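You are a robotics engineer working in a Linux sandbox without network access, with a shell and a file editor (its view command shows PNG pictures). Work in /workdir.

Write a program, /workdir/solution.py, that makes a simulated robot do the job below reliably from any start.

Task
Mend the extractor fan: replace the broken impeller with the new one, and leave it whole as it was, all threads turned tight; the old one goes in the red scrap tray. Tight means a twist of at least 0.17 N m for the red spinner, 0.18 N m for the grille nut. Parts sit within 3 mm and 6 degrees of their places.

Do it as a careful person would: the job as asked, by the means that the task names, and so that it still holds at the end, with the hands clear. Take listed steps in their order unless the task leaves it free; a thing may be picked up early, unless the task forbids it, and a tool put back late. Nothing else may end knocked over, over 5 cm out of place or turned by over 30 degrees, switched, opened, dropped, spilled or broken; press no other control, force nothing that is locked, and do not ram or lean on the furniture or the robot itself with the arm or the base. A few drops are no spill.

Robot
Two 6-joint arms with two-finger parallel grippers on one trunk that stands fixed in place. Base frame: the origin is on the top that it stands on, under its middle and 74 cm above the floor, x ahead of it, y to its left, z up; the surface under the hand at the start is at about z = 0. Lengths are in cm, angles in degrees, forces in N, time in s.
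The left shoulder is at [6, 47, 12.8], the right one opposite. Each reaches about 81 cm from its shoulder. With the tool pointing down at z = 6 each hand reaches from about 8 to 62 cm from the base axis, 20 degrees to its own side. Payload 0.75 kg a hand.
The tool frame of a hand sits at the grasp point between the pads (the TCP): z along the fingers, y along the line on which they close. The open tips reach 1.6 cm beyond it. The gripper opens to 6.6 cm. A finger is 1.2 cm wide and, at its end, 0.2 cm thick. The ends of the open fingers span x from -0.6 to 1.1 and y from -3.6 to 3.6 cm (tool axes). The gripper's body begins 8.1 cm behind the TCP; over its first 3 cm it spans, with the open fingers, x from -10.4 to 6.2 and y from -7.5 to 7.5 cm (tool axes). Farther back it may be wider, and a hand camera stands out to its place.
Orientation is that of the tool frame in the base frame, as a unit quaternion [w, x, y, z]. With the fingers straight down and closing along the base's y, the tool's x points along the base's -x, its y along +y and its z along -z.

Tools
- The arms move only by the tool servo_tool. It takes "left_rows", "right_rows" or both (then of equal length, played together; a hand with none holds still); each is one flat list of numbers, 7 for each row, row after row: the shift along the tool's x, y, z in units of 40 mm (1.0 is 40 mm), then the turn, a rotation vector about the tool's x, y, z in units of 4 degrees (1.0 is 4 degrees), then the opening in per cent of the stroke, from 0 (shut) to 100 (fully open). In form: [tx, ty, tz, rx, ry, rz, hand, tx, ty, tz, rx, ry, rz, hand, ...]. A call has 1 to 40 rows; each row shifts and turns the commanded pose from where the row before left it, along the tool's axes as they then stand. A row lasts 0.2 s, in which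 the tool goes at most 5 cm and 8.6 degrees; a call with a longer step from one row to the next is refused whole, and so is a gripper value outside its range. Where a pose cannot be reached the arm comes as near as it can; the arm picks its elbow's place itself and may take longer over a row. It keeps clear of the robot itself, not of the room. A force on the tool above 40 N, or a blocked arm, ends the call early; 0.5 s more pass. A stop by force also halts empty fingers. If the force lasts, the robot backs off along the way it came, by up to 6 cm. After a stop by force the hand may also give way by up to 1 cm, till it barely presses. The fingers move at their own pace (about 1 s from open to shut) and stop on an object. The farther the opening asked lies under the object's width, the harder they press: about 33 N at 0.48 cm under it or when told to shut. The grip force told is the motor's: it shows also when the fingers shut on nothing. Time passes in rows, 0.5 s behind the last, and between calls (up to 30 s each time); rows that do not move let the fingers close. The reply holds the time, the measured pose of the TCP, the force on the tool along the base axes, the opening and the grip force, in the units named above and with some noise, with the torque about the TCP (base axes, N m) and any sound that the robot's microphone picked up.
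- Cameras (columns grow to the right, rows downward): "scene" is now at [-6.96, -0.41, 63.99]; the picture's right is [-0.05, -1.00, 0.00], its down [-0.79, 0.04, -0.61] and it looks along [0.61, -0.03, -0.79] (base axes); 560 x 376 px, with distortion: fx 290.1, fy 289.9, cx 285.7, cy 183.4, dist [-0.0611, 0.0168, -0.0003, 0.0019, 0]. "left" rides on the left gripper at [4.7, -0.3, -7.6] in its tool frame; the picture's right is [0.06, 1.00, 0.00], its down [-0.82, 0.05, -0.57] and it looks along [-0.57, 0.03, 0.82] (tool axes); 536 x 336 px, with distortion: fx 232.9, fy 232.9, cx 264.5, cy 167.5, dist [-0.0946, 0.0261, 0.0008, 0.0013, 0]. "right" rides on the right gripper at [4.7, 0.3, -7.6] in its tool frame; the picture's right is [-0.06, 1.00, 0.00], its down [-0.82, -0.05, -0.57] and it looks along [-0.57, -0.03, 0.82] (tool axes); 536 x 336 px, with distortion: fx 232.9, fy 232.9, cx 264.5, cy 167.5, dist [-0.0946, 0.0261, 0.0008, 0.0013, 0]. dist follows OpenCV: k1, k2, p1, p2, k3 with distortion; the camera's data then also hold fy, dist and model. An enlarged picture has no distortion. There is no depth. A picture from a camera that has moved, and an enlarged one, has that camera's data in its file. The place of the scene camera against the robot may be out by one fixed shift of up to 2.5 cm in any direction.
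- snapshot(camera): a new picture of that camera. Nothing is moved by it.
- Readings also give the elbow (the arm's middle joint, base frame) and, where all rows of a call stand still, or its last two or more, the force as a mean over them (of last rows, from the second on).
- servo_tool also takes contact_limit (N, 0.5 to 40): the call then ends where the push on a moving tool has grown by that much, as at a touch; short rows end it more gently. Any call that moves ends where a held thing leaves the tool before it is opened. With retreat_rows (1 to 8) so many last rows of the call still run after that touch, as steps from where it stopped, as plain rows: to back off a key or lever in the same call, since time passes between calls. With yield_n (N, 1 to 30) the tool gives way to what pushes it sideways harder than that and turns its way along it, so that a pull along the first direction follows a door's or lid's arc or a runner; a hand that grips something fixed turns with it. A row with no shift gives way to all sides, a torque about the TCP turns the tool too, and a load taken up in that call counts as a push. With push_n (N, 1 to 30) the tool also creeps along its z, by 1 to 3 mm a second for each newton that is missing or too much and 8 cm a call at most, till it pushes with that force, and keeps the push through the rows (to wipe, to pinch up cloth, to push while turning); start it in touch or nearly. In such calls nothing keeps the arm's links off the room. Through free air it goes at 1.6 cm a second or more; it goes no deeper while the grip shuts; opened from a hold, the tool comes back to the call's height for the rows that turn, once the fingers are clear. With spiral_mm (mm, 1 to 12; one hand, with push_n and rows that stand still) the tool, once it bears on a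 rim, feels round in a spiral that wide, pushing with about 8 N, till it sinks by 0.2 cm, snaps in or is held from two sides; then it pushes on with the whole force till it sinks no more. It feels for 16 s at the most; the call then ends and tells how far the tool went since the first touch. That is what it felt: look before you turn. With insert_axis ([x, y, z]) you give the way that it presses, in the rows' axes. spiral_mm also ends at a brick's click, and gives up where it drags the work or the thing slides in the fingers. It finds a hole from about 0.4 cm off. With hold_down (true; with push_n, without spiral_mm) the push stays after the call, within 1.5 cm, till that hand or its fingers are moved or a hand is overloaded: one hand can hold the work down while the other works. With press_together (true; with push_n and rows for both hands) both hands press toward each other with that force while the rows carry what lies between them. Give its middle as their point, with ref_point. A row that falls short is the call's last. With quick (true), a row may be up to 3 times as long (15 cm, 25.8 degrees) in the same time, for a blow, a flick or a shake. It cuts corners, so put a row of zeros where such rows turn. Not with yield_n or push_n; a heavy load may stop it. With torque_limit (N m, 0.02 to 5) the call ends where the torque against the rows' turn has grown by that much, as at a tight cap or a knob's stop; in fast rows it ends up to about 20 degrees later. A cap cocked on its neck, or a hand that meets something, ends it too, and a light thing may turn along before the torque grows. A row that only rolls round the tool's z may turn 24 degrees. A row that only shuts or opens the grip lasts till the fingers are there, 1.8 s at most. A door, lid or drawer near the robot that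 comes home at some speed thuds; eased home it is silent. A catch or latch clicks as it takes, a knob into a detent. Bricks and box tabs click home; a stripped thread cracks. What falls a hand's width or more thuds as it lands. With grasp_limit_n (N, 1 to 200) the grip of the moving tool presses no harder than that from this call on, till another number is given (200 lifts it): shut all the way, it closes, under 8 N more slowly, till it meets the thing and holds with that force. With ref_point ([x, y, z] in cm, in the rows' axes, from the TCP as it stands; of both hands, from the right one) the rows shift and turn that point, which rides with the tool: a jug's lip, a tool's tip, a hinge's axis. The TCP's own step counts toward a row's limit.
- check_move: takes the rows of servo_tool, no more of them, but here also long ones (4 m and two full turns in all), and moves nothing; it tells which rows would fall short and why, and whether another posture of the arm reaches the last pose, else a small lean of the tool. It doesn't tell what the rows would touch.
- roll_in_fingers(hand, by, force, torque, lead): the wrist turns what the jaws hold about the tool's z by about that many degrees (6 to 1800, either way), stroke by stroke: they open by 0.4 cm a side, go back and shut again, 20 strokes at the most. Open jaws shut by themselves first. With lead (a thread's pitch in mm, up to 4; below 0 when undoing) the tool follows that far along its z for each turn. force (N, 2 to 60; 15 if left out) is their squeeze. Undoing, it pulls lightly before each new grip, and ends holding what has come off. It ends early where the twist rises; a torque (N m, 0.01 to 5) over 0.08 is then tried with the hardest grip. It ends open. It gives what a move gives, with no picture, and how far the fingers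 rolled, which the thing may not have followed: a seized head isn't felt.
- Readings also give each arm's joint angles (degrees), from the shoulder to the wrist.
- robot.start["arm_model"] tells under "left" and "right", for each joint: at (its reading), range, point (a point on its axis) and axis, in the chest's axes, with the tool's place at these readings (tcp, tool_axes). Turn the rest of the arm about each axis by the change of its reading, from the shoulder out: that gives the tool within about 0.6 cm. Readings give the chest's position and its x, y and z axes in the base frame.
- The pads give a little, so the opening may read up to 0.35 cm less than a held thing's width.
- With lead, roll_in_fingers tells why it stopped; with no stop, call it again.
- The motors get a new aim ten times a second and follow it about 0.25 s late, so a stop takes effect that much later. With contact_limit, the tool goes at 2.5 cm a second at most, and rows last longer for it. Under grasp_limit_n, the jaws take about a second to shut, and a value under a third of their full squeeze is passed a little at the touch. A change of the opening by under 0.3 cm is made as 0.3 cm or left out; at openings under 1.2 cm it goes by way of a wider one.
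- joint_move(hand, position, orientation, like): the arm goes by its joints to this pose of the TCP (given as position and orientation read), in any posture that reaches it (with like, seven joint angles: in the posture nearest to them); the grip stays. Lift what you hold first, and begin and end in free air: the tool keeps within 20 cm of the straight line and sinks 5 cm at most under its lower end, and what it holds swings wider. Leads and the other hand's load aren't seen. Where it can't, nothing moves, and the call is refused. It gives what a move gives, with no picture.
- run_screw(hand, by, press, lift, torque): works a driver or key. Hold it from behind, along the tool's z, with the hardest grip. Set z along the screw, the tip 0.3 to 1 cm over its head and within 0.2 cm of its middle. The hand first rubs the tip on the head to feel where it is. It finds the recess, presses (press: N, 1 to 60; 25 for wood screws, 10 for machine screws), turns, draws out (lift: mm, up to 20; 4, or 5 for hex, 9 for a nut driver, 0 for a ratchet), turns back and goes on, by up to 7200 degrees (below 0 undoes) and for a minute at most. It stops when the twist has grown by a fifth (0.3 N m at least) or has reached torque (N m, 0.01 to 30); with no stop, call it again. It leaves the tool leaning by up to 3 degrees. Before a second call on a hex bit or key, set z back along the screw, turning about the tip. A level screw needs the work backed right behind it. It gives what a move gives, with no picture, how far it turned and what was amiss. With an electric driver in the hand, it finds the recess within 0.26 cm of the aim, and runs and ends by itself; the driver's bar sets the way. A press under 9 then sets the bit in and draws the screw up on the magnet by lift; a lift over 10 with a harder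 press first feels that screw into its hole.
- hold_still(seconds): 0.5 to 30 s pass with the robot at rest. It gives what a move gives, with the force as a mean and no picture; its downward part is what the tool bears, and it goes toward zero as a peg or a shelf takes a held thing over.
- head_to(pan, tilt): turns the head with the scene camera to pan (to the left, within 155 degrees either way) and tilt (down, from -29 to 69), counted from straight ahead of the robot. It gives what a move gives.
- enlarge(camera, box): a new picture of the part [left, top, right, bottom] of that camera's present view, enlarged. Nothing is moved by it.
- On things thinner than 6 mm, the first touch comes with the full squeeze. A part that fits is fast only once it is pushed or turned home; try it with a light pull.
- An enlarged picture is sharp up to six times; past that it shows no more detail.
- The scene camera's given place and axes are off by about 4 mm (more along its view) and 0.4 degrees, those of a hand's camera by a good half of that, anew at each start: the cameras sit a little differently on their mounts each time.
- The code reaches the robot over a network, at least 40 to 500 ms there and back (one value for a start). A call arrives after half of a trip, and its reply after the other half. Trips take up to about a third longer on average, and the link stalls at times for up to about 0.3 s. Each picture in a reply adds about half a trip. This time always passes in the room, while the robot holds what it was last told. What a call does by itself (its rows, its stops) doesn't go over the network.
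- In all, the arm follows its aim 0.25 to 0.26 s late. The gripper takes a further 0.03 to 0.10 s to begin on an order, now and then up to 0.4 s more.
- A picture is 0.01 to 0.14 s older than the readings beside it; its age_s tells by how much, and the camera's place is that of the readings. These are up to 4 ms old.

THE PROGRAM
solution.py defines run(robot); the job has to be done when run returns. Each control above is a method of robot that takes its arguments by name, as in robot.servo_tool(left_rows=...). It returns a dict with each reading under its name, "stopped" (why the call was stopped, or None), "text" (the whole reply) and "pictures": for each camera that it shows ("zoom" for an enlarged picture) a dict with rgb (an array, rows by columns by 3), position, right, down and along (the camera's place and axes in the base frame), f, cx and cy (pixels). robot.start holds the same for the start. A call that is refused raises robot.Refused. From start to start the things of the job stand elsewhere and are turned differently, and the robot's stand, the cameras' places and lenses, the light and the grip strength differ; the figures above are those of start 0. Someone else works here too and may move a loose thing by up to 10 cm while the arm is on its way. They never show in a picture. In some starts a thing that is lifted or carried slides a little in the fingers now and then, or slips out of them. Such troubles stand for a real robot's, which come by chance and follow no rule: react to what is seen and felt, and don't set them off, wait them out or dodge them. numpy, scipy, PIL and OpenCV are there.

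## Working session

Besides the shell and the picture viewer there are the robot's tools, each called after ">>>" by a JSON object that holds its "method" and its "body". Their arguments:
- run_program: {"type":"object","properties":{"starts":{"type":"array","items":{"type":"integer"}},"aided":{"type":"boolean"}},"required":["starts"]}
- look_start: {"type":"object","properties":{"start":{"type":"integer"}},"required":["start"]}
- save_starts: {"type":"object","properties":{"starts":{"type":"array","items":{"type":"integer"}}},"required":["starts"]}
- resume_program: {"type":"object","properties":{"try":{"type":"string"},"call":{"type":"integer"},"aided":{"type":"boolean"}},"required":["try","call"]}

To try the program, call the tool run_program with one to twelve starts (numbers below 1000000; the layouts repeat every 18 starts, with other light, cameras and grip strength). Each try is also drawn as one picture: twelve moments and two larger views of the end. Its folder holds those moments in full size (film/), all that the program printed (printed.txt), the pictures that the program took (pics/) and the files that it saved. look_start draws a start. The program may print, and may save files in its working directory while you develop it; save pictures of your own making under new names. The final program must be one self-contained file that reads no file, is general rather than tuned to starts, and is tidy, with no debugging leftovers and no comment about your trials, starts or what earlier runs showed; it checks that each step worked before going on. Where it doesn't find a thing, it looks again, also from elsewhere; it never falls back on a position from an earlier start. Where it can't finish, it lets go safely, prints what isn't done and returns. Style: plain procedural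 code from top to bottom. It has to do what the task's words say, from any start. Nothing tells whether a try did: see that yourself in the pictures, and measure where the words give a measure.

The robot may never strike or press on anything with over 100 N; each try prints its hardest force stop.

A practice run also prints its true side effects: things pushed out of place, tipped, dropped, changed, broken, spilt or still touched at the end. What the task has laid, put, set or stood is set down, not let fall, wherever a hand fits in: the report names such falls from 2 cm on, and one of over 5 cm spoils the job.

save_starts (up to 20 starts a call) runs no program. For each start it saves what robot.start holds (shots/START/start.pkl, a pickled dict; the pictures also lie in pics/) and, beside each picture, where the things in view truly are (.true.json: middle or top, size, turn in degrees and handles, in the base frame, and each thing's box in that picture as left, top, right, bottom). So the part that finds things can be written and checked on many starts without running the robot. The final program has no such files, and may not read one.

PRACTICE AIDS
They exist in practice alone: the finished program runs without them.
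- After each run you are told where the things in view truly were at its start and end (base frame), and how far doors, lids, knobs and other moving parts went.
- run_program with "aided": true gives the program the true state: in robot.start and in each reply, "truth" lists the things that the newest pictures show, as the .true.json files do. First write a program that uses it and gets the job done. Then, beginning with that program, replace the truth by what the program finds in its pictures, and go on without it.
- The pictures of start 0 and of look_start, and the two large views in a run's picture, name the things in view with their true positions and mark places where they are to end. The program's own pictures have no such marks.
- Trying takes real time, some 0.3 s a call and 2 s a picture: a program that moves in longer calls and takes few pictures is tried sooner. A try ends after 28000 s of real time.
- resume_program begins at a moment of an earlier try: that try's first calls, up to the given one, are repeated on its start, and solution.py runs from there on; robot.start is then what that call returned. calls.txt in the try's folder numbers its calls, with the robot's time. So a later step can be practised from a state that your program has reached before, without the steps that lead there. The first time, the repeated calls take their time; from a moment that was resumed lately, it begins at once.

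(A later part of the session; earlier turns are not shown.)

View /workdir/tmp/a.png

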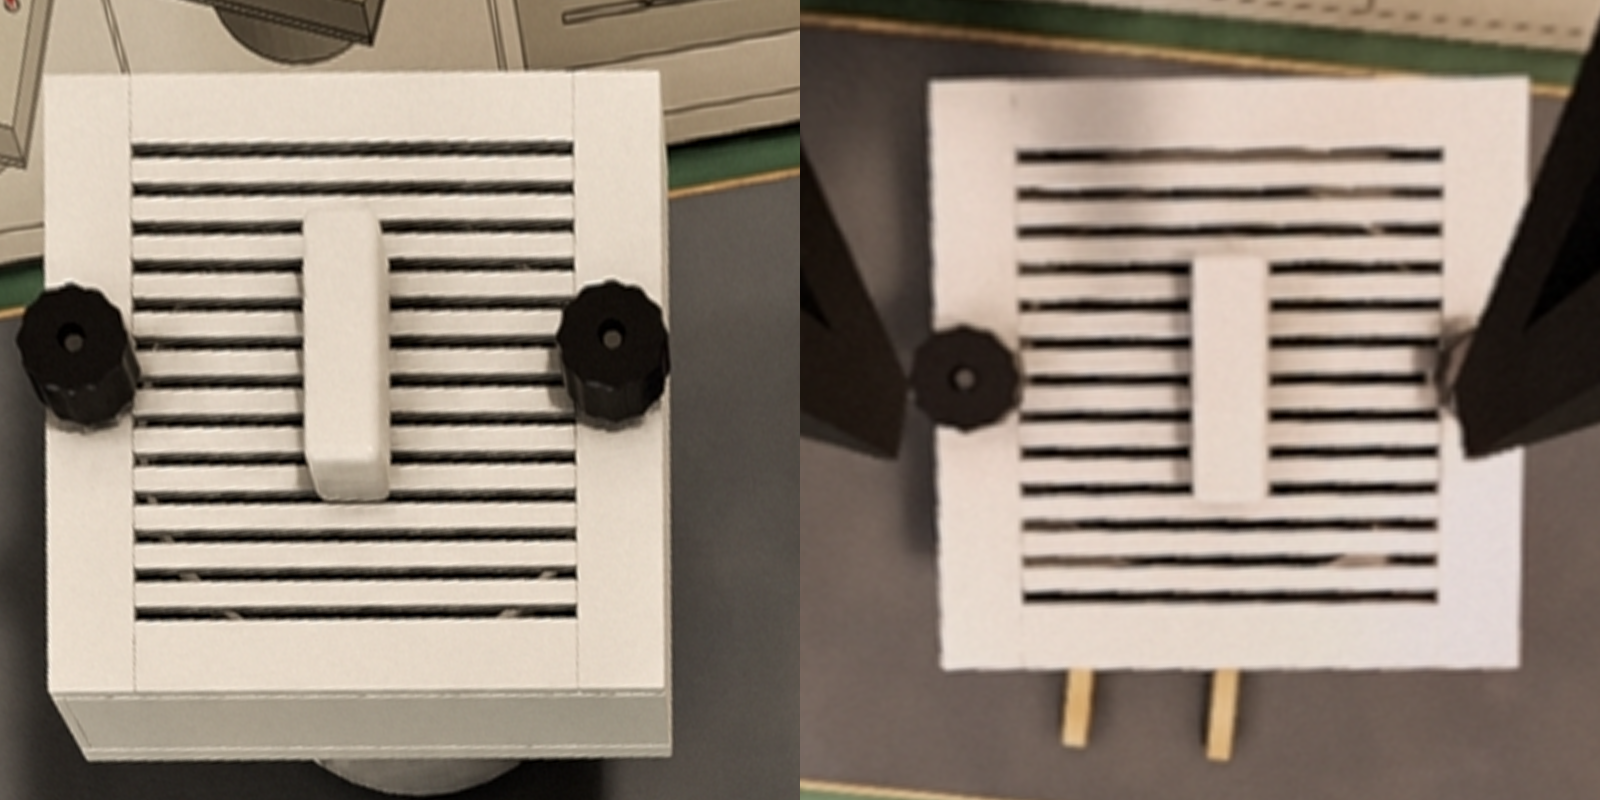

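```bash
cd /workdir; cat > solution.py <<'EOF'
import numpy as np, pickle, time
from scipy.spatial.transform import Rotation as Rot

def pose(r, h):
    q = r[h + '_orientation']
    return np.array(r[h + '_position'], float), Rot.from_quat([q[1], q[2], q[3], q[0]]).as_matrix()

def rows_to(p0, R0, p1, R1, g, step=3.0, turn=7.0):
    rv = Rot.from_matrix(R0.T @ R1).as_rotvec()
    n = int(max(1, np.ceil(np.linalg.norm(p1 - p0) / step), np.ceil(np.degrees(np.linalg.norm(rv)) / turn)))
    out = []
    R = R0
    for i in range(n):
        d = R.T @ (p1 - p0) / n
        out += list(d / 4) + list(np.degrees(rv) / n / 4) + [g]
        R = R @ Rot.from_rotvec(rv / n).as_matrix()
    return [float(v) for v in out]

DOWN = np.diag([-1.0, 1, -1])
def Rz(a): return Rot.from_euler('z', a, degrees=True).as_matrix()
def Ry(a): return Rot.from_euler('y', a, degrees=True).as_matrix()
def Rx(a): return Rot.from_euler('x', a, degrees=True).as_matrix()
def run(robot):
    r = robot.start
    T = {o['name']: o for o in r['truth'] if 'centre' in o}
    c = np.array(T['extractor fan housing']['centre']); yaw = T['extractor fan housing']['yaw'] + 90
    log = []
    rng = np.random.default_rng(1)
    for h, o, s in (('left', 'right', 1), ('right', 'left', -1)):
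        if np.hypot(c[0] - 6, c[1] - 47 * s) > 54: continue
        p, R = pose(r, o)
        r = robot.servo_tool(**{o + '_rows': rows_to(p, R, np.array([28., -32 * s, 25]), DOWN, 100)})
        n = 0
        while n < 24:
            a = rng.uniform(-100, 100)
            R1 = Rz(a) @ Ry(rng.uniform(-8, 15)) @ Rx(rng.uniform(-8, 8)) @ DOWN
            p1 = c + Rz(a) @ np.array([rng.uniform(-7, 1), rng.uniform(-6, 6), 0]); p1[2] = rng.uniform(16, 24)
            if np.linalg.norm(p1 - 20 * R1[:, 2] - [6, 47 * s, 12.8]) > 58.5: continue
            n += 1
            p, R = pose(r, h)
            r = robot.servo_tool(**{h + '_rows': rows_to(p, R, p1, R1, 100) + [0, 0, 0, 0, 0, 0, 100] * 2})
            p, R = pose(r, h)
            print(h, np.round(p - p1, 2), np.round(np.degrees(Rot.from_matrix(R @ R1.T).as_rotvec()), 2), r['stopped'], 'reach' in r['text'])
            log.append((h, 'view', dict(r), dict(robot.snapshot(camera=h))))
        p, R = pose(r, h)
        r = robot.servo_tool(**{h + '_rows': rows_to(p, R, np.array([c[0] - 4, c[1] + 2 * s, 17]), DOWN, 100)})
        for d in [(0.1, 0, 0)] * 6 + [(-0.1, 0, 0)] * 6 + [(0, 0.1, 0)] * 6 + [(0, -0.1, 0)] * 6 + [(0, 0, 0.1)] * 4 + [(0, 0, -0.1)] * 6 + [(0, 0, 0)] * 2:
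            p0, R = pose(r, h)
            r = robot.servo_tool(**{h + '_rows': [float(v) for v in R.T @ np.array(d) / 4] + [0, 0, 0, 100]})
            p, R = pose(r, h)
            print(d, np.round(p - p0, 2), r[h + '_wrist_force'])
            if h == 'left':
                log.append((h, 'step', dict(r), dict(robot.snapshot(camera=h))))
    pickle.dump((dict(robot.start), log), open('log.pkl', 'wb'))
EOF
```

```text
(no output)
```

>>> {"method": "run_program", "body": {"starts": [5,14,1], "aided": true}}

```text
start 5: the program ran to its end; ended at 137 s after 122 calls; force stops 0; side effects: none; picture: runs/004_start5/film.png
truly, at the start (base frame, cm): extractor fan housing middle [29.9, 16.2, 5.8], turned -84.0 degrees; new impeller middle [31.0, -6.2, 2.0], turned -148.0 degrees; dust filter middle [29.9, 16.2, 8.2], turned -84.0 degrees; fan grille middle [29.9, 16.2, 9.2], turned -84.0 degrees; grille nut middle [29.2, 22.6, 10.3], turned -84.0 degrees; grille nut middle [30.5, 9.8, 10.3], turned -84.0 degrees; red scrap tray top [33.5, -23.8, 1.1], turned -90.0 degrees; grey work board middle [27.5, 3.2, 0.8], turned -90.0 degrees; leaflet middle [52.5, 12.5, 13.3], turned -90.0 degrees; red scrap tray middle [33.5, -23.8, 1.8], turned -90.0 degrees; orange t-shirt middle [33.3, 53.4, 3.8], its own corners (two of the hem, then the upper outer ends) [[27.4, 52.8, 0.5], [31.7, 53.2, 0.5], [36.5, 43.3, 0.5], [28.8, 60.9, 0.7]], the middle of its top edge [42.1, 52.3, 0.5], 21% lying open; white laundry tray middle [33.0, 52.5, 2.3], turned -90.0 degrees; purple towel middle [54.9, 48.8, 2.2], its own corners [[57.3, 59.2, 0.3], [50.3, 45.5, 0.3], [52.7, 34.6, 0.3], [63.5, 57.3, 0.3]], 23% lying open
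truly, at the end (base frame, cm): extractor fan housing middle [29.9, 16.2, 5.8], turned -84.0 degrees; new impeller middle [31.0, -6.2, 2.0], turned -148.0 degrees; dust filter middle [29.9, 16.2, 8.2], turned -84.0 degrees; fan grille middle [29.9, 16.2, 9.2], turned -84.0 degrees; grille nut middle [29.2, 22.6, 10.3], turned -84.0 degrees; grille nut middle [30.5, 9.8, 10.3], turned -84.0 degrees; red scrap tray top [33.5, -23.8, 1.1], turned -90.0 degrees; grey work board middle [27.5, 3.2, 0.8], turned -90.0 degrees; red scrap tray middle [33.5, -23.8, 1.8], turned -90.0 degrees; leaflet middle [52.5, 12.5, 13.3], turned -90.0 degrees; orange t-shirt middle [33.3, 53.4, 3.8], its own corners (two of the hem, then the upper outer ends) [[27.4, 52.8, 0.5], [31.7, 53.2, 0.5], [36.5, 43.3, 0.5], [28.8, 60.9, 0.7]], the middle of its top edge [42.1, 52.3, 0.5], 21% lying open; white laundry tray middle [33.0, 52.5, 2.3], turned -90.0 degrees; purple towel middle [54.9, 48.8, 2.2], its own corners [[57.3, 59.2, 0.3], [50.3, 45.5, 0.3], [52.7, 34.6, 0.3], [63.5, 57.3, 0.3]], 23% lying open
0.11] None False
left [-0.08  0.54  0.28] [-0.34 -0.12  0.51] None False
left [ 0.17 -0.19 -0.41] [ 0.81  0.44 -0.22] None False
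left [-0.08 -0.4  -0.02] [-0.18 -0.47  0.08] None False
left [0.06 0.39 0.3 ] [-0.7  -0.01 -0.34] None False
left [ 0.09 -0.41 -0.34] [0.75 0.37 0.97] None False
left [-0.07 -0.25 -0.12] [-0.62  0.11 -0.71] None False
left [ 0.4   0.31 -0.01] [ 0.21 -0.2  -0.06] None False
left [-0.44  0.23  0.51] [-0.44 -0.09  0.26] None False
left [ 0.2  -0.29 -0.41] [ 0.52 -0.03  0.34] None False
left [-0.38  0.17  0.29] [-0.29 -0.17 -0.51] None False
left [ 0.26 -0.33 -0.1 ] [-0.    0.23  0.09] None False
left [-0.07  0.56  0.16] [-0.17  0.04  0.14] None False
left [ 0.15 -0.27  0.47] [-0.05 -0.3   0.64] None False
(0.1, 0, 0) [-0.01  0.05 -0.02] [3.1, -3.2, 0.2]
(0.1, 0, 0) [ 0.    0.04 -0.02] [2.5, -2.7, 0.4]
(0.1, 0, 0) [0.   0.01 0.  ] [-0.1, -0.1, -0.9]
(0.1, 0, 0) [0.04 0.07 0.03] [-1.5, 1.9, -1.4]
(0.1, 0, 0) [0.02 0.   0.01] [-1.7, 2.2, -0.9]
(0.1, 0, 0) [ 0.08  0.   -0.02] [-2.5, 0.4, -0.1]
(-0.1, 0, 0) [0.01 0.   0.01] [-1.8, 2.1, -0.5]
(-0.1, 0, 0) [ 0.01 -0.01  0.  ] [-1.0, 1.3, 0.2]
(-0.1, 0, 0) [ 0.   -0.01  0.01] [0.2, 0.1, -0.6]
(-0.1, 0, 0) [0. 0. 0.] [0.8, -0.6, -0.4]
(-0.1, 0, 0) [-0.01  0.    0.01] [2.5, -2.6, 1.7]
(-0.1, 0, 0) [-0.04  0.   -0.03] [3.7, -4.0, 2.1]
(0, 0.1, 0) [-0.07  0.1  -0.12] [3.7, -4.0, 0.6]
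(0, 0.1, 0) [-0.02  0.01 -0.02] [3.9, -3.3, 0.9]
(0, 0.1, 0) [-0.04  0.06  0.03] [4.3, -5.0, 0.4]
(0, 0.1, 0) [-0.02  0.01  0.01] [3.5, -4.7, 0.8]
(0, 0.1, 0) [-0.07  0.09 -0.03] [2.3, -6.1, 1.0]
(0, 0.1, 0) [-0.04  0.06  0.07] [3.3, -5.0, 1.0]
(0, -0.1, 0) [0.   0.02 0.  ] [2.6, -2.8, 0.4]
(0, -0.1, 0) [-0.01  0.01  0.  ] [0.9, -2.6, 0.2]
(0, -0.1, 0) [0. 0. 0.] [1.0, -0.9, -0.3]
(0, -0.1, 0) [ 0.01 -0.02  0.  ] [-0.1, 1.5, -0.2]
(0, -0.1, 0) [-0.01 -0.01  0.01] [-0.9, 2.0, -0.8]
(0, -0.1, 0) [-0.04 -0.05  0.01] [-0.9, 2.9, -1.3]
(0, 0, 0.1) [ 0.   -0.02  0.06] [-2.7, 4.9, -1.9]
(0, 0, 0.1) [-0.01  0.01  0.02] [-0.7, 3.7, -1.3]
(0, 0, 0.1) [-0.05 -0.06  0.11] [-1.7, 3.9, -2.6]
(0, 0, 0.1) [-0.01  0.04  0.09] [-2.9, 3.6, -3.2]
(0, 0, -0.1) [ 0.01 -0.02  0.02] [-1.1, 3.6, -2.7]
(0, 0, -0.1) [ 0.03 -0.06 -0.01] [-0.9, 2.1, -0.7]
(0, 0, -0.1) [ 0.03 -0.05  0.02] [-2.3, 2.8, -0.3]
(0, 0, -0.1) [ 0.03 -0.06  0.01] [-0.4, 0.9, 0.1]
(0, 0, -0.1) [ 0.    0.   -0.01] [-0.1, 0.9, 0.8]
(0, 0, -0.1) [ 0.08 -0.11 -0.03] [0.2, 0.9, 1.9]
(0, 0, 0) [-0.01  0.   -0.01] [-0.6, 0.5, 1.5]
(0, 0, 0) [ 0.    0.   -0.02] [0.5, 0.6, 0.7]

start 14: the program ran to its end; ended at 262 s after 208 calls; force stops 0; side effects: none; picture: runs/004_start14/film.png
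truly, at the start (base frame, cm): extractor fan housing middle [22.5, 0.6, 5.8], turned -74.0 degrees; new impeller middle [21.5, -15.0, 2.0], turned -90.0 degrees; dust filter middle [22.5, 0.6, 8.2], turned -74.0 degrees; fan grille middle [22.5, 0.6, 9.2], turned -74.0 degrees; grille nut middle [20.7, 6.7, 10.3], turned -74.0 degrees; grille nut middle [24.3, -5.5, 10.3], turned -74.0 degrees; red scrap tray top [31.9, -26.0, 1.1], turned -90.0 degrees; red scrap tray middle [31.9, -26.0, 1.8], turned -90.0 degrees; grey work board middle [26.1, 1.1, 0.8], turned -90.0 degrees; leaflet middle [52.5, 12.5, 13.3], turned -90.0 degrees
truly, at the end (base frame, cm): extractor fan housing middle [22.5, 0.6, 5.8], turned -74.0 degrees; new impeller middle [21.5, -15.0, 2.0], turned -90.0 degrees; dust filter middle [22.5, 0.6, 8.2], turned -74.0 degrees; fan grille middle [22.5, 0.6, 9.2], turned -74.0 degrees; grille nut middle [20.7, 6.7, 10.3], turned -74.0 degrees; grille nut middle [24.3, -5.5, 10.3], turned -74.0 degrees; red scrap tray top [31.9, -26.0, 1.1], turned -90.0 degrees; grey work board middle [26.1, 1.1, 0.8], turned -90.0 degrees; orange t-shirt middle [33.3, 53.4, 3.8], its own corners (two of the hem, then the upper outer ends) [[27.4, 52.8, 0.5], [31.7, 53.2, 0.5], [36.5, 43.3, 0.5], [28.8, 60.9, 0.7]], the middle of its top edge [42.1, 52.3, 0.5], 21% lying open; white laundry tray middle [33.0, 52.5, 2.3], turned -90.0 degrees; red scrap tray middle [31.9, -26.0, 1.8], turned -90.0 degrees; leaflet middle [52.5, 12.5, 13.3], turned -90.0 degrees; purple towel middle [54.9, 48.8, 2.2], its own corners [[57.3, 59.2, 0.3], [50.3, 45.5, 0.3], [52.7, 34.6, 0.3], [63.5, 57.3, 0.3]], 23% lying open
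ne False
right [ 0.11 -0.08  0.99] [ 1.05 -0.19 -0.02] None False
right [ 0.29 -0.13 -0.36] [-0.37 -0.03 -0.35] None False
right [-0.28  0.52 -0.45] [-0.32  0.26 -0.04] None False
right [ 0.27 -0.48  0.71] [ 0.44 -0.34  0.08] None False
right [-0.26 -0.08 -0.14] [ 0.07 -0.15  0.49] None False
right [ 0.03  0.29 -0.68] [-0.6   0.44 -0.36] None False
right [ 0.33 -0.05  0.99] [ 0.97 -0.73 -0.3 ] None False
right [-0.11 -0.19 -0.21] [-0.38  0.3   0.25] None False
right [ 0.25  0.17 -1.11] [-1.01  0.17 -0.95] None False
right [-0.54 -0.02  1.13] [ 1.02 -0.06  1.19] None False
right [ 0.37  0.26 -0.9 ] [-0.49  0.02 -0.78] None False
right [-0.28 -0.06  0.07] [-0.44  0.2   0.33] None False
right [-0.18 -0.15  0.69] [ 0.98 -0.17 -0.31] None False
(0.1, 0, 0) [ 0.08 -0.05  0.02] [2.0, 7.4, 0.7]
(0.1, 0, 0) [ 0.   -0.01  0.01] [1.7, 7.2, 0.7]
(0.1, 0, 0) [ 0.   -0.01  0.01] [0.3, 4.5, -0.7]
(0.1, 0, 0) [ 0.1  -0.04  0.  ] [-0.4, 1.9, -1.1]
(0.1, 0, 0) [ 0.1  -0.01  0.  ] [1.0, 3.3, 0.8]
(0.1, 0, 0) [ 0.09 -0.04  0.02] [0.7, 3.2, -1.1]
(-0.1, 0, 0) [0.01 0.   0.01] [1.3, 3.3, 0.3]
(-0.1, 0, 0) [ 0.   -0.01  0.01] [1.4, 4.1, 0.1]
(-0.1, 0, 0) [0. 0. 0.] [1.8, 4.0, -0.1]
(-0.1, 0, 0) [-0.01  0.    0.01] [1.7, 4.8, 1.2]
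(-0.1, 0, 0) [-0.02 -0.01 -0.03] [3.1, 9.1, 0.6]
(-0.1, 0, 0) [-0.1   0.01 -0.01] [1.7, 3.7, -0.7]
(0, 0.1, 0) [-0.01  0.    0.01] [1.4, 4.3, -0.3]
(0, 0.1, 0) [-0.01  0.01  0.02] [0.2, 0.8, -1.1]
(0, 0.1, 0) [-0.03 -0.03  0.02] [-0.3, -3.6, -2.7]
(0, 0.1, 0) [-0.02  0.06  0.15] [-1.0, -4.1, -2.1]
(0, 0.1, 0) [-0.01  0.07  0.08] [-1.3, -5.4, -2.9]
(0, 0.1, 0) [-0.02  0.08  0.18] [-0.9, -6.4, -2.2]
(0, -0.1, 0) [-0.01  0.01  0.01] [-0.8, -4.5, -1.1]
(0, -0.1, 0) [0.   0.01 0.01] [1.1, -1.2, 0.3]
(0, -0.1, 0) [-0.01  0.    0.  ] [0.6, 3.6, 0.5]
(0, -0.1, 0) [ 0.    0.01 -0.17] [1.9, 5.9, 2.3]
(0, -0.1, 0) [-0.02 -0.11 -0.17] [1.6, 7.7, 1.5]
(0, -0.1, 0) [-0.04 -0.1  -0.16] [2.6, 8.4, 1.9]
(0, 0, 0.1) [-0.01 -0.01  0.01] [2.3, 6.9, 2.0]
(0, 0, 0.1) [-0.02 -0.07 -0.01] [0.1, 1.4, -1.2]
(0, 0, 0.1) [-0.01 -0.07  0.02] [0.2, -1.2, -2.3]
(0, 0, 0.1) [-0.02 -0.03  0.03] [-0.2, 1.2, -2.1]
(0, 0, -0.1) [0.   0.04 0.05] [-0.2, -1.1, -2.1]
(0, 0, -0.1) [0.   0.01 0.03] [-0.5, -0.2, -0.7]
(0, 0, -0.1) [0.03 0.11 0.01] [2.0, 6.4, 0.6]
(0, 0, -0.1) [0.01 0.04 0.  ] [2.3, 6.9, 1.3]
(0, 0, -0.1) [ 0.01 -0.02 -0.12] [1.8, 7.8, 1.7]
(0, 0, -0.1) [ 0.   -0.01 -0.08] [2.4, 7.5, 1.6]
(0, 0, 0) [ 0.    0.   -0.04] [1.8, 6.6, 1.9]
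(0, 0, 0) [ 0.   -0.01  0.  ] [2.9, 7.4, 0.7]

start 1: the program ran to its end; ended at 283 s after 208 calls; force stops 0; side effects: none; picture: runs/004_start1/film.png
truly, at the start (base frame, cm): extractor fan housing middle [31.0, 0.3, 5.8], turned -75.0 degrees; new impeller middle [22.1, -14.7, 2.0], turned -91.0 degrees; dust filter middle [31.0, 0.3, 8.2], turned -75.0 degrees; fan grille middle [31.0, 0.3, 9.2], turned -75.0 degrees; grille nut middle [29.4, 6.4, 10.3], turned -75.0 degrees; grille nut middle [32.7, -5.9, 10.3], turned -75.0 degrees; red scrap tray top [32.5, -25.8, 1.1], turned -91.0 degrees; red scrap tray middle [32.5, -25.8, 1.8], turned -91.0 degrees; grey work board middle [26.8, 1.3, 0.8], turned -91.0 degrees; leaflet middle [52.5, 12.5, 13.3], turned -90.0 degrees
truly, at the end (base frame, cm): extractor fan housing middle [31.0, 0.3, 5.8], turned -75.0 degrees; new impeller middle [22.1, -14.7, 2.0], turned -91.0 degrees; dust filter middle [31.0, 0.3, 8.2], turned -75.0 degrees; fan grille middle [31.0, 0.3, 9.2], turned -75.0 degrees; grille nut middle [29.4, 6.4, 10.3], turned -75.0 degrees; grille nut middle [32.7, -5.9, 10.3], turned -75.0 degrees; red scrap tray top [32.5, -25.8, 1.1], turned -91.0 degrees; grey work board middle [26.8, 1.3, 0.8], turned -91.0 degrees; red scrap tray middle [32.5, -25.8, 1.8], turned -91.0 degrees; leaflet middle [52.5, 12.5, 13.3], turned -90.0 degrees; orange t-shirt middle [33.3, 53.4, 3.8], its own corners (two of the hem, then the upper outer ends) [[27.4, 52.8, 0.5], [31.7, 53.2, 0.5], [36.5, 43.3, 0.5], [28.8, 60.9, 0.7]], the middle of its top edge [42.1, 52.3, 0.5], 21% lying open; white laundry tray middle [33.0, 52.5, 2.3], turned -90.0 degrees; purple towel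 middle [54.9, 48.8, 2.2], its own corners [[57.3, 59.2, 0.3], [50.3, 45.5, 0.3], [52.7, 34.6, 0.3], [63.5, 57.3, 0.3]], 23% lying open
.07] [-0.27  0.1  -1.3 ] None False
right [-0.48  0.21 -0.1 ] [ 0.1  -0.05  0.6 ] None False
right [-0.08  0.01  0.62] [ 0.25 -0.14 -0.15] None False
right [ 0.57 -0.26 -0.39] [-0.13  0.3  -0.13] None False
right [-0.23 -0.27  0.76] [ 0.61 -0.32  0.09] None False
right [ 0.02 -0.02 -0.03] [-0.32 -0.25  0.18] None False
right [-0.31  0.55 -0.81] [-0.48  0.72  0.06] None False
right [-0.01 -0.06  0.03] [ 0.02 -0.38  0.72] None False
right [-0.14 -0.36  0.4 ] [0.31 0.15 0.04] None False
right [ 0.59  0.1  -0.47] [-0.25  0.19 -1.61] None False
right [-0.09 -0.44  0.73] [ 0.49 -0.44  0.08] None False
right [-0.24  0.46  0.07] [-0.06 -0.19  0.85] None False
right [0.24 0.   0.43] [ 0.63 -0.11 -0.21] None False
right [-0.49  0.12 -0.55] [-0.72  0.5  -0.37] None False
(0.1, 0, 0) [0.03 0.01 0.02] [-0.9, -3.1, -2.5]
(0.1, 0, 0) [0.01 0.06 0.01] [0.0, 1.7, -0.3]
(0.1, 0, 0) [0.   0.   0.01] [-1.0, -0.9, -1.7]
(0.1, 0, 0) [0.   0.   0.02] [-1.3, -2.2, -2.4]
(0.1, 0, 0) [0.01 0.02 0.18] [-2.9, -6.0, -1.5]
(0.1, 0, 0) [0.03 0.03 0.09] [-3.2, -6.6, -1.9]
(-0.1, 0, 0) [0.01 0.   0.01] [-1.5, -2.5, -0.7]
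(-0.1, 0, 0) [0.02 0.03 0.01] [1.0, 2.6, 0.9]
(-0.1, 0, 0) [0.01 0.04 0.01] [2.6, 3.9, 2.3]
(-0.1, 0, 0) [ 0.    0.01 -0.05] [2.1, 4.8, 2.3]
(-0.1, 0, 0) [-0.01 -0.02 -0.04] [3.0, 5.6, 1.2]
(-0.1, 0, 0) [-0.02 -0.02 -0.03] [3.1, 6.5, 1.5]
(0, 0.1, 0) [-0.01  0.    0.  ] [1.9, 1.8, 0.5]
(0, 0.1, 0) [-0.03 -0.04  0.  ] [-1.5, -3.7, -1.6]
(0, 0.1, 0) [-0.13  0.06  0.1 ] [-2.7, -7.0, -2.4]
(0, 0.1, 0) [0.02 0.08 0.23] [-2.8, -7.7, -3.4]
(0, 0.1, 0) [ 0.02  0.05 -0.03] [-4.1, -8.9, -3.6]
(0, 0.1, 0) [0.01 0.19 0.05] [-3.1, -8.4, -2.7]
(0, -0.1, 0) [0.   0.02 0.  ] [0.4, -0.2, 0.7]
(0, -0.1, 0) [ 0.02  0.03 -0.03] [2.5, 4.4, 2.2]
(0, -0.1, 0) [-0.02 -0.04 -0.19] [3.0, 4.2, 2.0]
(0, -0.1, 0) [-0.05 -0.06 -0.29] [4.1, 7.3, 1.2]
(0, -0.1, 0) [-0.02 -0.09 -0.26] [4.0, 9.3, 1.8]
(0, -0.1, 0) [-0.07 -0.07 -0.07] [3.4, 9.5, 1.6]
(0, 0, 0.1) [-0.02 -0.05  0.02] [1.2, 5.3, -0.7]
(0, 0, 0.1) [-0.01  0.01  0.02] [3.6, 7.7, 0.8]
(0, 0, 0.1) [ 0.   -0.08  0.01] [1.8, 4.3, -1.3]
(0, 0, 0.1) [-0.04 -0.04  0.15] [1.4, 5.7, -1.0]
(0, 0, -0.1) [0.   0.   0.03] [1.6, 3.9, -1.2]
(0, 0, -0.1) [0.   0.01 0.02] [-0.3, 0.6, -2.5]
(0, 0, -0.1) [0.02 0.06 0.04] [2.0, 3.5, 0.8]
(0, 0, -0.1) [ 0.04  0.06 -0.01] [3.3, 6.8, 2.5]
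(0, 0, -0.1) [ 0.    0.   -0.05] [3.8, 6.8, 1.8]
(0, 0, -0.1) [ 0.03  0.01 -0.12] [3.8, 7.9, 1.8]
(0, 0, 0) [ 0.   -0.01 -0.01] [2.6, 5.9, 0.5]
(0, 0, 0) [0. 0. 0.] [3.1, 6.6, 1.5]
```

```bash
cd /workdir; ls runs; cat runs/004_start5/printed.txt
```

```text
002_start0
003_start0
003_start5
004_start1
004_start14
004_start5
left [0.11 0.2  0.04] [ 0.42 -0.4  -0.2 ] None False
left [ 0.02 -0.13 -0.7 ] [0.67 0.42 0.47] None False
left [-0.25 -0.09  0.68] [-0.73 -0.43 -0.39] None False
left [-0.08 -0.18 -0.29] [0.28 0.26 0.27] None False
left [-0.03  0.28  0.27] [-0.32  0.05 -0.33] None False
left [ 0.41 -0.19 -0.41] [-0.22  0.21  0.93] None False
left [-0.22 -0.31  0.23] [-0.04 -0.3  -0.79] None False
left [0.1  0.63 0.11] [ 0.16 -0.01 -0.  ] None False
left [ 0.05 -0.09  0.05] [-0.15 -0.03  0.66] None False
left [ 0.05 -0.33 -0.2 ] [ 0.27  0.41 -0.59] None False
left [-0.04 -0.11 -0.05] [ 0.07 -0.29 -0.11] None False
left [-0.08  0.54  0.28] [-0.34 -0.12  0.51] None False
left [ 0.17 -0.19 -0.41] [ 0.81  0.44 -0.22] None False
left [-0.08 -0.4  -0.02] [-0.18 -0.47  0.08] None False
left [0.06 0.39 0.3 ] [-0.7  -0.01 -0.34] None False
left [ 0.09 -0.41 -0.34] [0.75 0.37 0.97] None False
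left [-0.07 -0.25 -0.12] [-0.62  0.11 -0.71] None False
left [ 0.4   0.31 -0.01] [ 0.21 -0.2  -0.06] None False
left [-0.44  0.23  0.51] [-0.44 -0.09  0.26] None False
left [ 0.2  -0.29 -0.41] [ 0.52 -0.03  0.34] None False
left [-0.38  0.17  0.29] [-0.29 -0.17 -0.51] None False
left [ 0.26 -0.33 -0.1 ] [-0.    0.23  0.09] None False
left [-0.07  0.56  0.16] [-0.17  0.04  0.14] None False
left [ 0.15 -0.27  0.47] [-0.05 -0.3   0.64] None False
(0.1, 0, 0) [-0.01  0.05 -0.02] [3.1, -3.2, 0.2]
(0.1, 0, 0) [ 0.    0.04 -0.02] [2.5, -2.7, 0.4]
(0.1, 0, 0) [0.   0.01 0.  ] [-0.1, -0.1, -0.9]
(0.1, 0, 0) [0.04 0.07 0.03] [-1.5, 1.9, -1.4]
(0.1, 0, 0) [0.02 0.   0.01] [-1.7, 2.2, -0.9]
(0.1, 0, 0) [ 0.08  0.   -0.02] [-2.5, 0.4, -0.1]
(-0.1, 0, 0) [0.01 0.   0.01] [-1.8, 2.1, -0.5]
(-0.1, 0, 0) [ 0.01 -0.01  0.  ] [-1.0, 1.3, 0.2]
(-0.1, 0, 0) [ 0.   -0.01  0.01] [0.2, 0.1, -0.6]
(-0.1, 0, 0) [0. 0. 0.] [0.8, -0.6, -0.4]
(-0.1, 0, 0) [-0.01  0.    0.01] [2.5, -2.6, 1.7]
(-0.1, 0, 0) [-0.04  0.   -0.03] [3.7, -4.0, 2.1]
(0, 0.1, 0) [-0.07  0.1  -0.12] [3.7, -4.0, 0.6]
(0, 0.1, 0) [-0.02  0.01 -0.02] [3.9, -3.3, 0.9]
(0, 0.1, 0) [-0.04  0.06  0.03] [4.3, -5.0, 0.4]
(0, 0.1, 0) [-0.02  0.01  0.01] [3.5, -4.7, 0.8]
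(0, 0.1, 0) [-0.07  0.09 -0.03] [2.3, -6.1, 1.0]
(0, 0.1, 0) [-0.04  0.06  0.07] [3.3, -5.0, 1.0]
(0, -0.1, 0) [0.   0.02 0.  ] [2.6, -2.8, 0.4]
(0, -0.1, 0) [-0.01  0.01  0.  ] [0.9, -2.6, 0.2]
(0, -0.1, 0) [0. 0. 0.] [1.0, -0.9, -0.3]
(0, -0.1, 0) [ 0.01 -0.02  0.  ] [-0.1, 1.5, -0.2]
(0, -0.1, 0) [-0.01 -0.01  0.01] [-0.9, 2.0, -0.8]
(0, -0.1, 0) [-0.04 -0.05  0.01] [-0.9, 2.9, -1.3]
(0, 0, 0.1) [ 0.   -0.02  0.06] [-2.7, 4.9, -1.9]
(0, 0, 0.1) [-0.01  0.01  0.02] [-0.7, 3.7, -1.3]
(0, 0, 0.1) [-0.05 -0.06  0.11] [-1.7, 3.9, -2.6]
(0, 0, 0.1) [-0.01  0.04  0.09] [-2.9, 3.6, -3.2]
(0, 0, -0.1) [ 0.01 -0.02  0.02] [-1.1, 3.6, -2.7]
(0, 0, -0.1) [ 0.03 -0.06 -0.01] [-0.9, 2.1, -0.7]
(0, 0, -0.1) [ 0.03 -0.05  0.02] [-2.3, 2.8, -0.3]
(0, 0, -0.1) [ 0.03 -0.06  0.01] [-0.4, 0.9, 0.1]
(0, 0, -0.1) [ 0.    0.   -0.01] [-0.1, 0.9, 0.8]
(0, 0, -0.1) [ 0.08 -0.11 -0.03] [0.2, 0.9, 1.9]
(0, 0, 0) [-0.01  0.   -0.01] [-0.6, 0.5, 1.5]
(0, 0, 0) [ 0.    0.   -0.02] [0.5, 0.6, 0.7]
```

```bash
cd /workdir
cat > vis0.py <<'EOF'
import numpy as np, cv2
from scipy.spatial.transform import Rotation as Rot
from scipy import ndimage
def frame(R=np.eye(3), p=(0,0,0)):
    T=np.eye(4); T[:3,:3]=R; T[:3,3]=p; return T
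def Rz(a): return Rot.from_euler('z', a, degrees=True).as_matrix()
def inv(T): return frame(T[:3,:3].T, -T[:3,:3].T@T[:3,3])
def apply(T,P): return np.asarray(P,float)@T[:3,:3].T+T[:3,3]
def twist(x): return frame(Rot.from_rotvec(x[3:]).as_matrix(), x[:3])
def camT(pic):
    R=np.array([pic['right'],pic['down'],pic['along']]).T
    return frame(Rot.from_matrix(R).as_matrix(), pic['position'])
def toolT(r,h):
    q=r[h+'_orientation']; return frame(Rot.from_quat([q[1],q[2],q[3],q[0]]).as_matrix(), r[h+'_position'])
def pix(pic,q):
    z=np.maximum(q[...,2],0.5); x,y=q[...,0]/z,q[...,1]/z
    if pic.get('dist') is not None:
        k1,k2,p1,p2,k3=pic['dist']; r2=np.minimum(x*x+y*y,2.5); s=1+k1*r2+k2*r2*r2
        x,y=x*s+2*p1*x*y+p2*(r2+2*x*x),y*s+p1*(r2+2*y*y)+2*p2*x*y
    return np.stack([pic['f']*x+pic['cx'],pic.get('fy',pic['f'])*y+pic['cy']],-1)
def seg(a,b,dark,step=0.25,tag=0):
    a,b=np.array(a,float),np.array(b,float); L=np.linalg.norm(b-a); n=max(1,int(L/step))
    P=a+np.outer((np.arange(n)+.5)/n,b-a)
    return np.hstack([P,np.tile((b-a)/L,(n,1)),np.tile(dark,(n,1)),np.full((n,1),tag)])
def grille_model(eye,pitch=0.95,w=0.3,hl=5.4,zs=9.6):
    E=[]
    for s in (1,-1):
        # outline: silhouette is the top edge when the side is hidden, else the bottom edge
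        z=9.6 if s*eye[0]<7.5 else 6.9
        E.append(seg([7.5*s,-7.3,z],[7.5*s,7.3,z],[s,0,0],tag=0 if z>9 else 1))
        z=9.6 if s*eye[1]<7.5 else 6.9
        for a,b in ((-7.3,-2.5),(2.5,7.3)):
            E.append(seg([a,7.5*s,z],[b,7.5*s,z],[0,s,0],tag=2 if z>9 else 3))
        for i in range(-6,7):
            x=i*pitch; k=1 if eye[0]<x else -1
            E.append(seg([x-k*w/2,2.0*s,zs],[x-k*w/2,(hl-0.4)*s,zs],[k,0,0],0.5,tag=10+i+6+(20 if k<0 else 0)))
    return np.vstack(E)
def geom(pic,M,E):
    P=apply(M,E[:,:3]); uv=pix(pic,P)
    t=pix(pic,apply(M,E[:,:3]+0.02*E[:,3:6]))-uv; t/=np.linalg.norm(t,axis=1,keepdims=True)+1e-9
    n=np.stack([-t[:,1],t[:,0]],1)
    d=pix(pic,apply(M,E[:,:3]+0.02*E[:,6:9]))-uv
    n*=np.sign((n*d).sum(1))[:,None]
    return uv,t,n
def finger_mask(pic):
    g=pic['rgb'].max(2); m=(cv2.GaussianBlur(g,(0,0),1)<60).astype(np.uint8)
    m=cv2.morphologyEx(m,cv2.MORPH_OPEN,np.ones((7,7),np.uint8)); m[:105]=0
    n,l=cv2.connectedComponents(m); keep=set(l[-40:,:60].ravel())|set(l[-40:,-60:].ravel()); keep.discard(0)
    return cv2.dilate(np.isin(l,list(keep)).astype(np.uint8),np.ones((13,13),np.uint8))>0
def usable(uv,mask):
    h,w=mask.shape; ok=(uv[:,0]>3)&(uv[:,0]<w-4)&(uv[:,1]>3)&(uv[:,1]<h-4)
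    i=np.clip(uv.round().astype(int),0,[w-1,h-1]); return ok&~mask[i[:,1],i[:,0]]
def search(g,uv,t,n,w):
    o=np.arange(-w-1,w+1.01,0.5)
    pr=0
    for k in (-1,0,1):
        Q=(uv[:,None]+o[None,:,None]*n[:,None]+k*t[:,None]).astype(np.float32)
        pr=pr+cv2.remap(g,Q[...,0],Q[...,1],cv2.INTER_CUBIC,borderMode=cv2.BORDER_REPLICATE)/3
    G=pr[:,:-2]-pr[:,2:]; o=o[1:-1]
    S=G*np.exp(-0.5*(o/w)**2); pk=(G[:,1:-1]>=G[:,:-2])&(G[:,1:-1]>=G[:,2:])
    j=np.argmax(np.where(pk,S[:,1:-1],-1e9),1)+1; i=np.arange(len(uv))
    a,b,c=G[i,j-1],G[i,j],G[i,j+1]
    return o[j]+0.25*np.clip((a-c)/np.minimum(a-2*b+c,-1e-6),-1,1), np.where(pk[i,j-1],b,0)
def refine(pic,g,mask,M,model,ws=(6,4,3,2,2)):
    for w in ws:
        E=model(inv(M)[:3,3]); uv,t,n=geom(pic,M,E); ok=usable(uv,mask); E,uv,t,n=E[ok],uv[ok],t[ok],n[ok]
        if len(E)<20: return M,0,None
        d,s=search(g,uv,t,n,w); good=s>5
        J=np.stack([((pix(pic,apply(M@twist(np.eye(6)[k]*1e-4),E[:,:3]))-uv)*n).sum(1)/1e-4 for k in range(6)],1)
        x=np.zeros(6)
        for it in range(5):
            r=d-J@x; W=good/(1+(r/(w/5))**2) if it else good*1.0
            H=J.T@(J*W[:,None])+np.diag([.1,.1,.1,30,30,30]); x=np.linalg.solve(H,J.T@(W*d))
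        M=M@twist(x)
    r=d-J@x
    return M,np.sum(good&(abs(r)<0.7))/len(E),dict(E=E,uv=uv,n=n,d=d,r=r,good=good,H=H)
def fit(pic,M,model,span=50):
    g=cv2.GaussianBlur(pic['rgb'].astype(np.float32).mean(2),(0,0),0.6); mask=finger_mask(pic)
    b=cv2.GaussianBlur(g,(0,0),2); gx=cv2.Sobel(b,-1,1,0)/8; gy=cv2.Sobel(b,-1,0,1)/8
    k=(~mask)/(np.hypot(gx,gy)+3); gx*=k; gy*=k
    c=[]
    sh=np.arange(-span,span+1,3); S=np.stack(np.meshgrid(sh,sh),-1).reshape(-1,2)
    for a in (-6,-3,0,3,6):
      for sc in (0.92,0.96,1,1.04,1.08):
        M1=M@frame(Rz(a)); ctr=apply(M1,[0,0,9.6]); M1=frame(p=ctr*(sc-1))@M1
        E=model(inv(M1)[:3,3]); uv,t,n=geom(pic,M1,E); wt=np.where(E[:,9]<10,2.,1.)
        Q=(uv[None]+S[:,None]).astype(np.float32)
        v=(-(cv2.remap(gx,Q[...,0],Q[...,1],cv2.INTER_LINEAR)*n[:,0]+cv2.remap(gy,Q[...,0],Q[...,1],cv2.INTER_LINEAR)*n[:,1])*wt).sum(1)
        for j in np.argsort(-v)[:2]:
            ctr=apply(M1,[0,0,9.6]); c.append((v[j],frame(p=[S[j,0]*ctr[2]/pic['f'],S[j,1]*ctr[2]/pic['f'],0])@M1))
    c.sort(key=lambda e:-e[0])
    res=[refine(pic,g,mask,M1,model,(8,6,4,3,2,2)) for _,M1 in c[:14]]
    return max(res,key=lambda e:e[1]*(len(e[2]['E'])**.3 if e[2] else 0))
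EOF
cat > cal1.py <<'EOF'
from vis0 import *
import pickle, sys
from PIL import Image
out={}
for st in (5,14,1):
    s,L=pickle.load(open(f'runs/004_start{st}/log.pkl','rb'))
    f=[o for o in s['truth'] if 'housing' in o['name']][0]
    F=frame(Rz(f['yaw']+90),f['centre'][:2]+[0])
    res=[]; ims=[]; last=None
    for h,kind,r,sn in L:
        pic=sn['pictures'][h]; C=camT(pic)
        if kind=='step' and last is not None:
            g=cv2.GaussianBlur(pic['rgb'].astype(np.float32).mean(2),(0,0),0.6)
            M,q,info=refine(pic,g,finger_mask(pic),inv(last@C)@F,grille_model)
        else: M,q,info=fit(pic,inv(C)@F,grille_model)
        Ct=F@inv(M); last=Ct@inv(C) if kind=='step' else None
        T=toolT(r,h); Tt=Ct@inv(C)@T
        res.append(dict(h=h,kind=kind,r=r,M=M,q=q,info=info,C=C,T=T,Tt=Tt,F=F))
        if kind=='view':
            if st==5: print(st,h,round(q,2),np.round(Tt[:3,3]-T[:3,3],2),np.round(np.degrees(Rot.from_matrix(Tt[:3,:3]@T[:3,:3].T).as_rotvec()),2))
            im=pic['rgb'].copy()
            for u,g_,r_ in zip(info['uv'],info['good'],info['r']): cv2.circle(im,tuple(int(v) for v in u.round()),1,(0,255,0) if g_ and abs(r_)<.7 else (255,0,0),-1)
            ims.append(im)
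    out[st]=(s['arm_model'],res)
    if st==5: Image.fromarray(np.vstack([np.hstack(ims[i*3:i*3+3]) for i in range(2)])).save('tmp/a.png')
    print(st,np.round([e['q'] for e in res if e['kind']=='view'],2))
pickle.dump(out,open('tmp/cal1.pkl','wb'))
EOF
time python3 cal1.py
```

```text
5 left 0.83 [0.01 0.71 0.2 ] [0.23 2.92 0.19]
5 left 0.89 [ 0.14  0.71 -0.2 ] [2.   2.74 0.58]
5 left 0.96 [-0.02  0.88  0.03] [0.88 2.53 0.57]
5 left 0.92 [-0.01  0.74 -0.21] [1.21 3.02 0.78]
5 left 0.88 [ 0.3   0.49 -0.17] [1.26 3.67 0.11]
5 left 0.89 [-0.13  0.74 -0.21] [1.31 2.72 0.77]
5 left 0.91 [ 0.1   0.63 -0.07] [0.63 3.76 0.63]
5 left 0.9 [-0.1   0.88 -0.08] [1.02 2.57 0.46]
5 left 0.88 [ 0.15  1.   -0.  ] [1.17 3.14 0.78]
5 left 0.77 [ 0.14  0.84 -0.27] [0.68 3.51 0.91]
5 left 0.8 [ 0.04  0.75 -0.25] [0.92 3.23 1.05]
5 left 0.83 [ 0.12  0.91 -0.09] [1.57 2.76 0.91]
5 left 0.94 [ 0.12  0.8  -0.11] [1.5  2.74 0.19]
5 left 0.81 [ 0.09  0.52 -0.11] [1.72 2.84 0.41]
5 left 0.85 [0.14 0.85 0.01] [1.26 3.   0.65]
5 left 0.9 [ 0.15  0.92 -0.21] [1.75 2.66 0.73]
5 left 0.84 [ 0.15  0.87 -0.03] [0.55 3.68 0.79]
5 left 0.82 [0.11 0.66 0.01] [1.04 3.07 0.46]
5 left 0.89 [ 0.27  0.79 -0.18] [1.27 3.53 0.52]
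5 left 0.92 [-0.07  1.05 -0.25] [0.83 2.29 0.83]
5 left 0.83 [-0.    0.72  0.14] [0.88 2.88 0.31]
5 left 0.88 [ 0.04  0.69 -0.09] [0.68 3.29 0.61]
5 left 0.87 [ 0.1   0.55 -0.02] [0.8  3.27 0.12]
5 left 0.7 [ 0.01  0.78 -0.15] [1.21 2.36 0.69]
5 [0.83 0.89 0.96 0.92 0.88 0.89 0.91 0.9  0.88 0.77 0.8  0.83 0.94 0.81
 0.85 0.9  0.84 0.82 0.89 0.92 0.83 0.88 0.87 0.7 ]
14 [0.75 0.86 0.87 0.85 0.89 0.71 0.66 0.89 0.73 0.83 0.96 0.86 0.82 0.83
 0.75 0.75 0.75 0.83 0.79 0.78 0.8  0.83 0.84 0.87 0.78 0.73 0.8  0.78
 0.81 0.93 0.78 0.83 0.79 0.9  0.93 0.78 0.86 0.87 0.9  0.94 0.81 0.76
 0.66 0.88 0.83 0.92 0.74 0.79]
1 [0.88 0.9  0.69 0.72 0.98 0.99 0.83 0.81 0.78 0.85 1.   0.79 0.77 0.81
 0.8  0.76 0.86 0.78 0.91 0.93 0.9  0.89 0.78 0.7  0.91 0.82 0.94 0.88
 0.77 0.92 0.93 0.88 1.   0.74 0.87 0.97 0.82 0.88 0.87 0.89 1.   0.97
 0.89 0.86 0.89 0.86 0.81 0.84]
real	0m53.836s
user	0m58.128s
sys	0m2.092s
```

View /workdir/tmp/a.png

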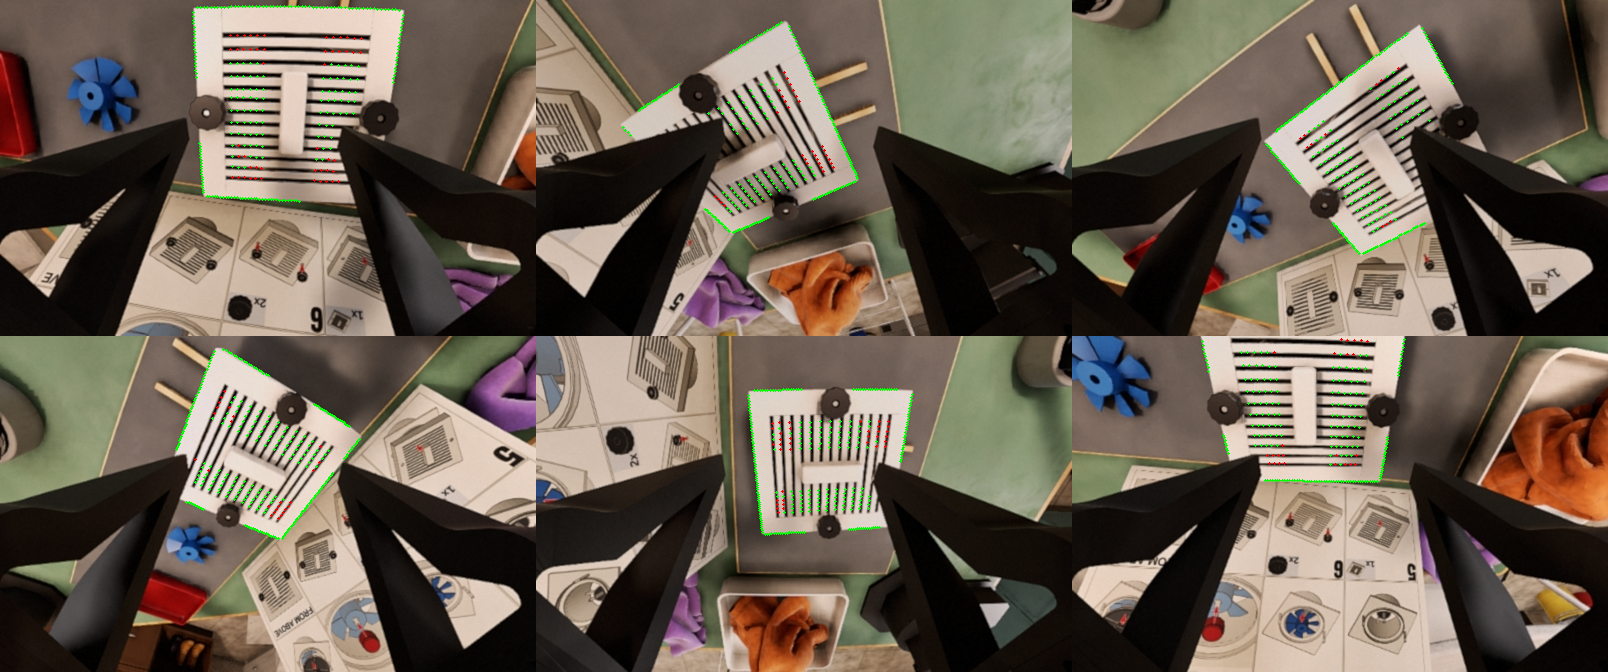

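```bash
cd /workdir; cat > cal2.py <<'EOF'
from vis0 import *
import pickle
out=pickle.load(open('tmp/cal1.pkl','rb'))
V=[]
for st in (5,14,1):
    s,L=pickle.load(open(f'runs/004_start{st}/log.pkl','rb'))
    for (h,kind,r,sn),e in zip(L,out[st][1]):
        pic=sn['pictures'][h]
        if kind=='view': V.append([pic,cv2.GaussianBlur(pic['rgb'].astype(np.float32).mean(2),(0,0),0.6),finger_mask(pic),e['M']])
def model(eye,p):
    pitch,w,zs,zb,hb,x0,hl=p
    E=[]
    for s in (1,-1):
        z=9.6 if s*eye[0]<7.5 else zb; h=7.5 if z>9 else hb
        E.append(seg([h*s,-7.3,z],[h*s,7.3,z],[s,0,0],tag=0 if z>9 else 1))
        z=9.6 if s*eye[1]<7.5 else zb; h=7.5 if z>9 else hb
        for a,b in ((-7.3,-2.5),(2.5,7.3)):
            E.append(seg([a,h*s,z],[b,h*s,z],[0,s,0],tag=2 if z>9 else 3))
        for i in range(-6,7):
            x=i*pitch+x0; k=1 if eye[0]<i*0.94 else -1
            E.append(seg([x-k*w/2,2.0*s,zs],[x-k*w/2,5.0*s,zs],[k,0,0],0.5,tag=10+i+6+(20 if k<0 else 0)))
    return np.vstack(E)
p=np.array([0.94,0.3,9.6,6.9,7.5,0,5.4])
for it in range(4):
    A=np.eye(7)*1e-3; b=np.zeros(7); R=[];T=[]
    for v in V:
        pic,g,mask,M=v
        M,q,info=refine(pic,g,mask,M,lambda e:model(e,p),(3,2,2)); v[3]=M
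        eye=inv(M)[:3,3]; E=model(eye,p); uv,t,n=geom(pic,M,E); ok=usable(uv,mask)
        d,s=search(g,uv[ok],t[ok],n[ok],2); W=(s>5)/(1+(d/.4)**2)
        J=np.stack([((pix(pic,apply(M@twist(np.eye(6)[k]*1e-4),E[:,:3]))-uv)*n).sum(1)/1e-4 for k in range(6)],1)[ok]
        K=np.stack([((pix(pic,apply(M,model(eye,p+np.eye(7)[k]*1e-4)[:,:3]))-uv)*n).sum(1)/1e-4 for k in range(7)],1)[ok]
        K=K-J@np.linalg.solve(J.T@(J*W[:,None]),J.T@(K*W[:,None]))
        A+=K.T@(K*W[:,None]); b+=K.T@(W*d); R.append(d[s>5]); T.append(E[ok][s>5,9])
    p=p+np.linalg.solve(A,b); R=np.hstack(R);T=np.hstack(T); print(np.round(p,4),np.median(abs(R)))
print({int(t):round(float(np.median(R[T==t])),2) for t in np.unique(T)})
EOF
python3 cal2.py
```

```text
[ 9.3630e-01  3.0760e-01  9.5900e+00  6.8048e+00  7.4945e+00 -3.1000e-03
  5.4000e+00] 0.11734942346811295
[ 9.3570e-01  3.1030e-01  9.5895e+00  6.7947e+00  7.4940e+00 -2.8000e-03
  5.4000e+00] 0.07298314943909645
[ 9.3560e-01  3.1100e-01  9.5894e+00  6.7935e+00  7.4938e+00 -2.6000e-03
  5.4000e+00] 0.07069161161780357
[ 9.3560e-01  3.1130e-01  9.5895e+00  6.7932e+00  7.4938e+00 -2.5000e-03
  5.4000e+00] 0.0706733763217926
{0: 0.01, 1: 0.0, 2: 0.0, 3: 0.0, 10: -0.11, 11: 0.03, 12: 0.04, 13: 0.01, 14: 0.01, 15: 0.01, 16: -0.01, 17: 0.01, 18: 0.01, 19: 0.01, 20: 0.0, 21: -0.02, 22: 0.0, 30: 0.0, 31: -0.06, 32: -0.0, 33: 0.02, 34: 0.03, 35: -0.0, 36: 0.03, 37: 0.06, 38: 0.04, 39: 0.08, 40: 0.07, 41: -0.02, 42: -0.18}
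```

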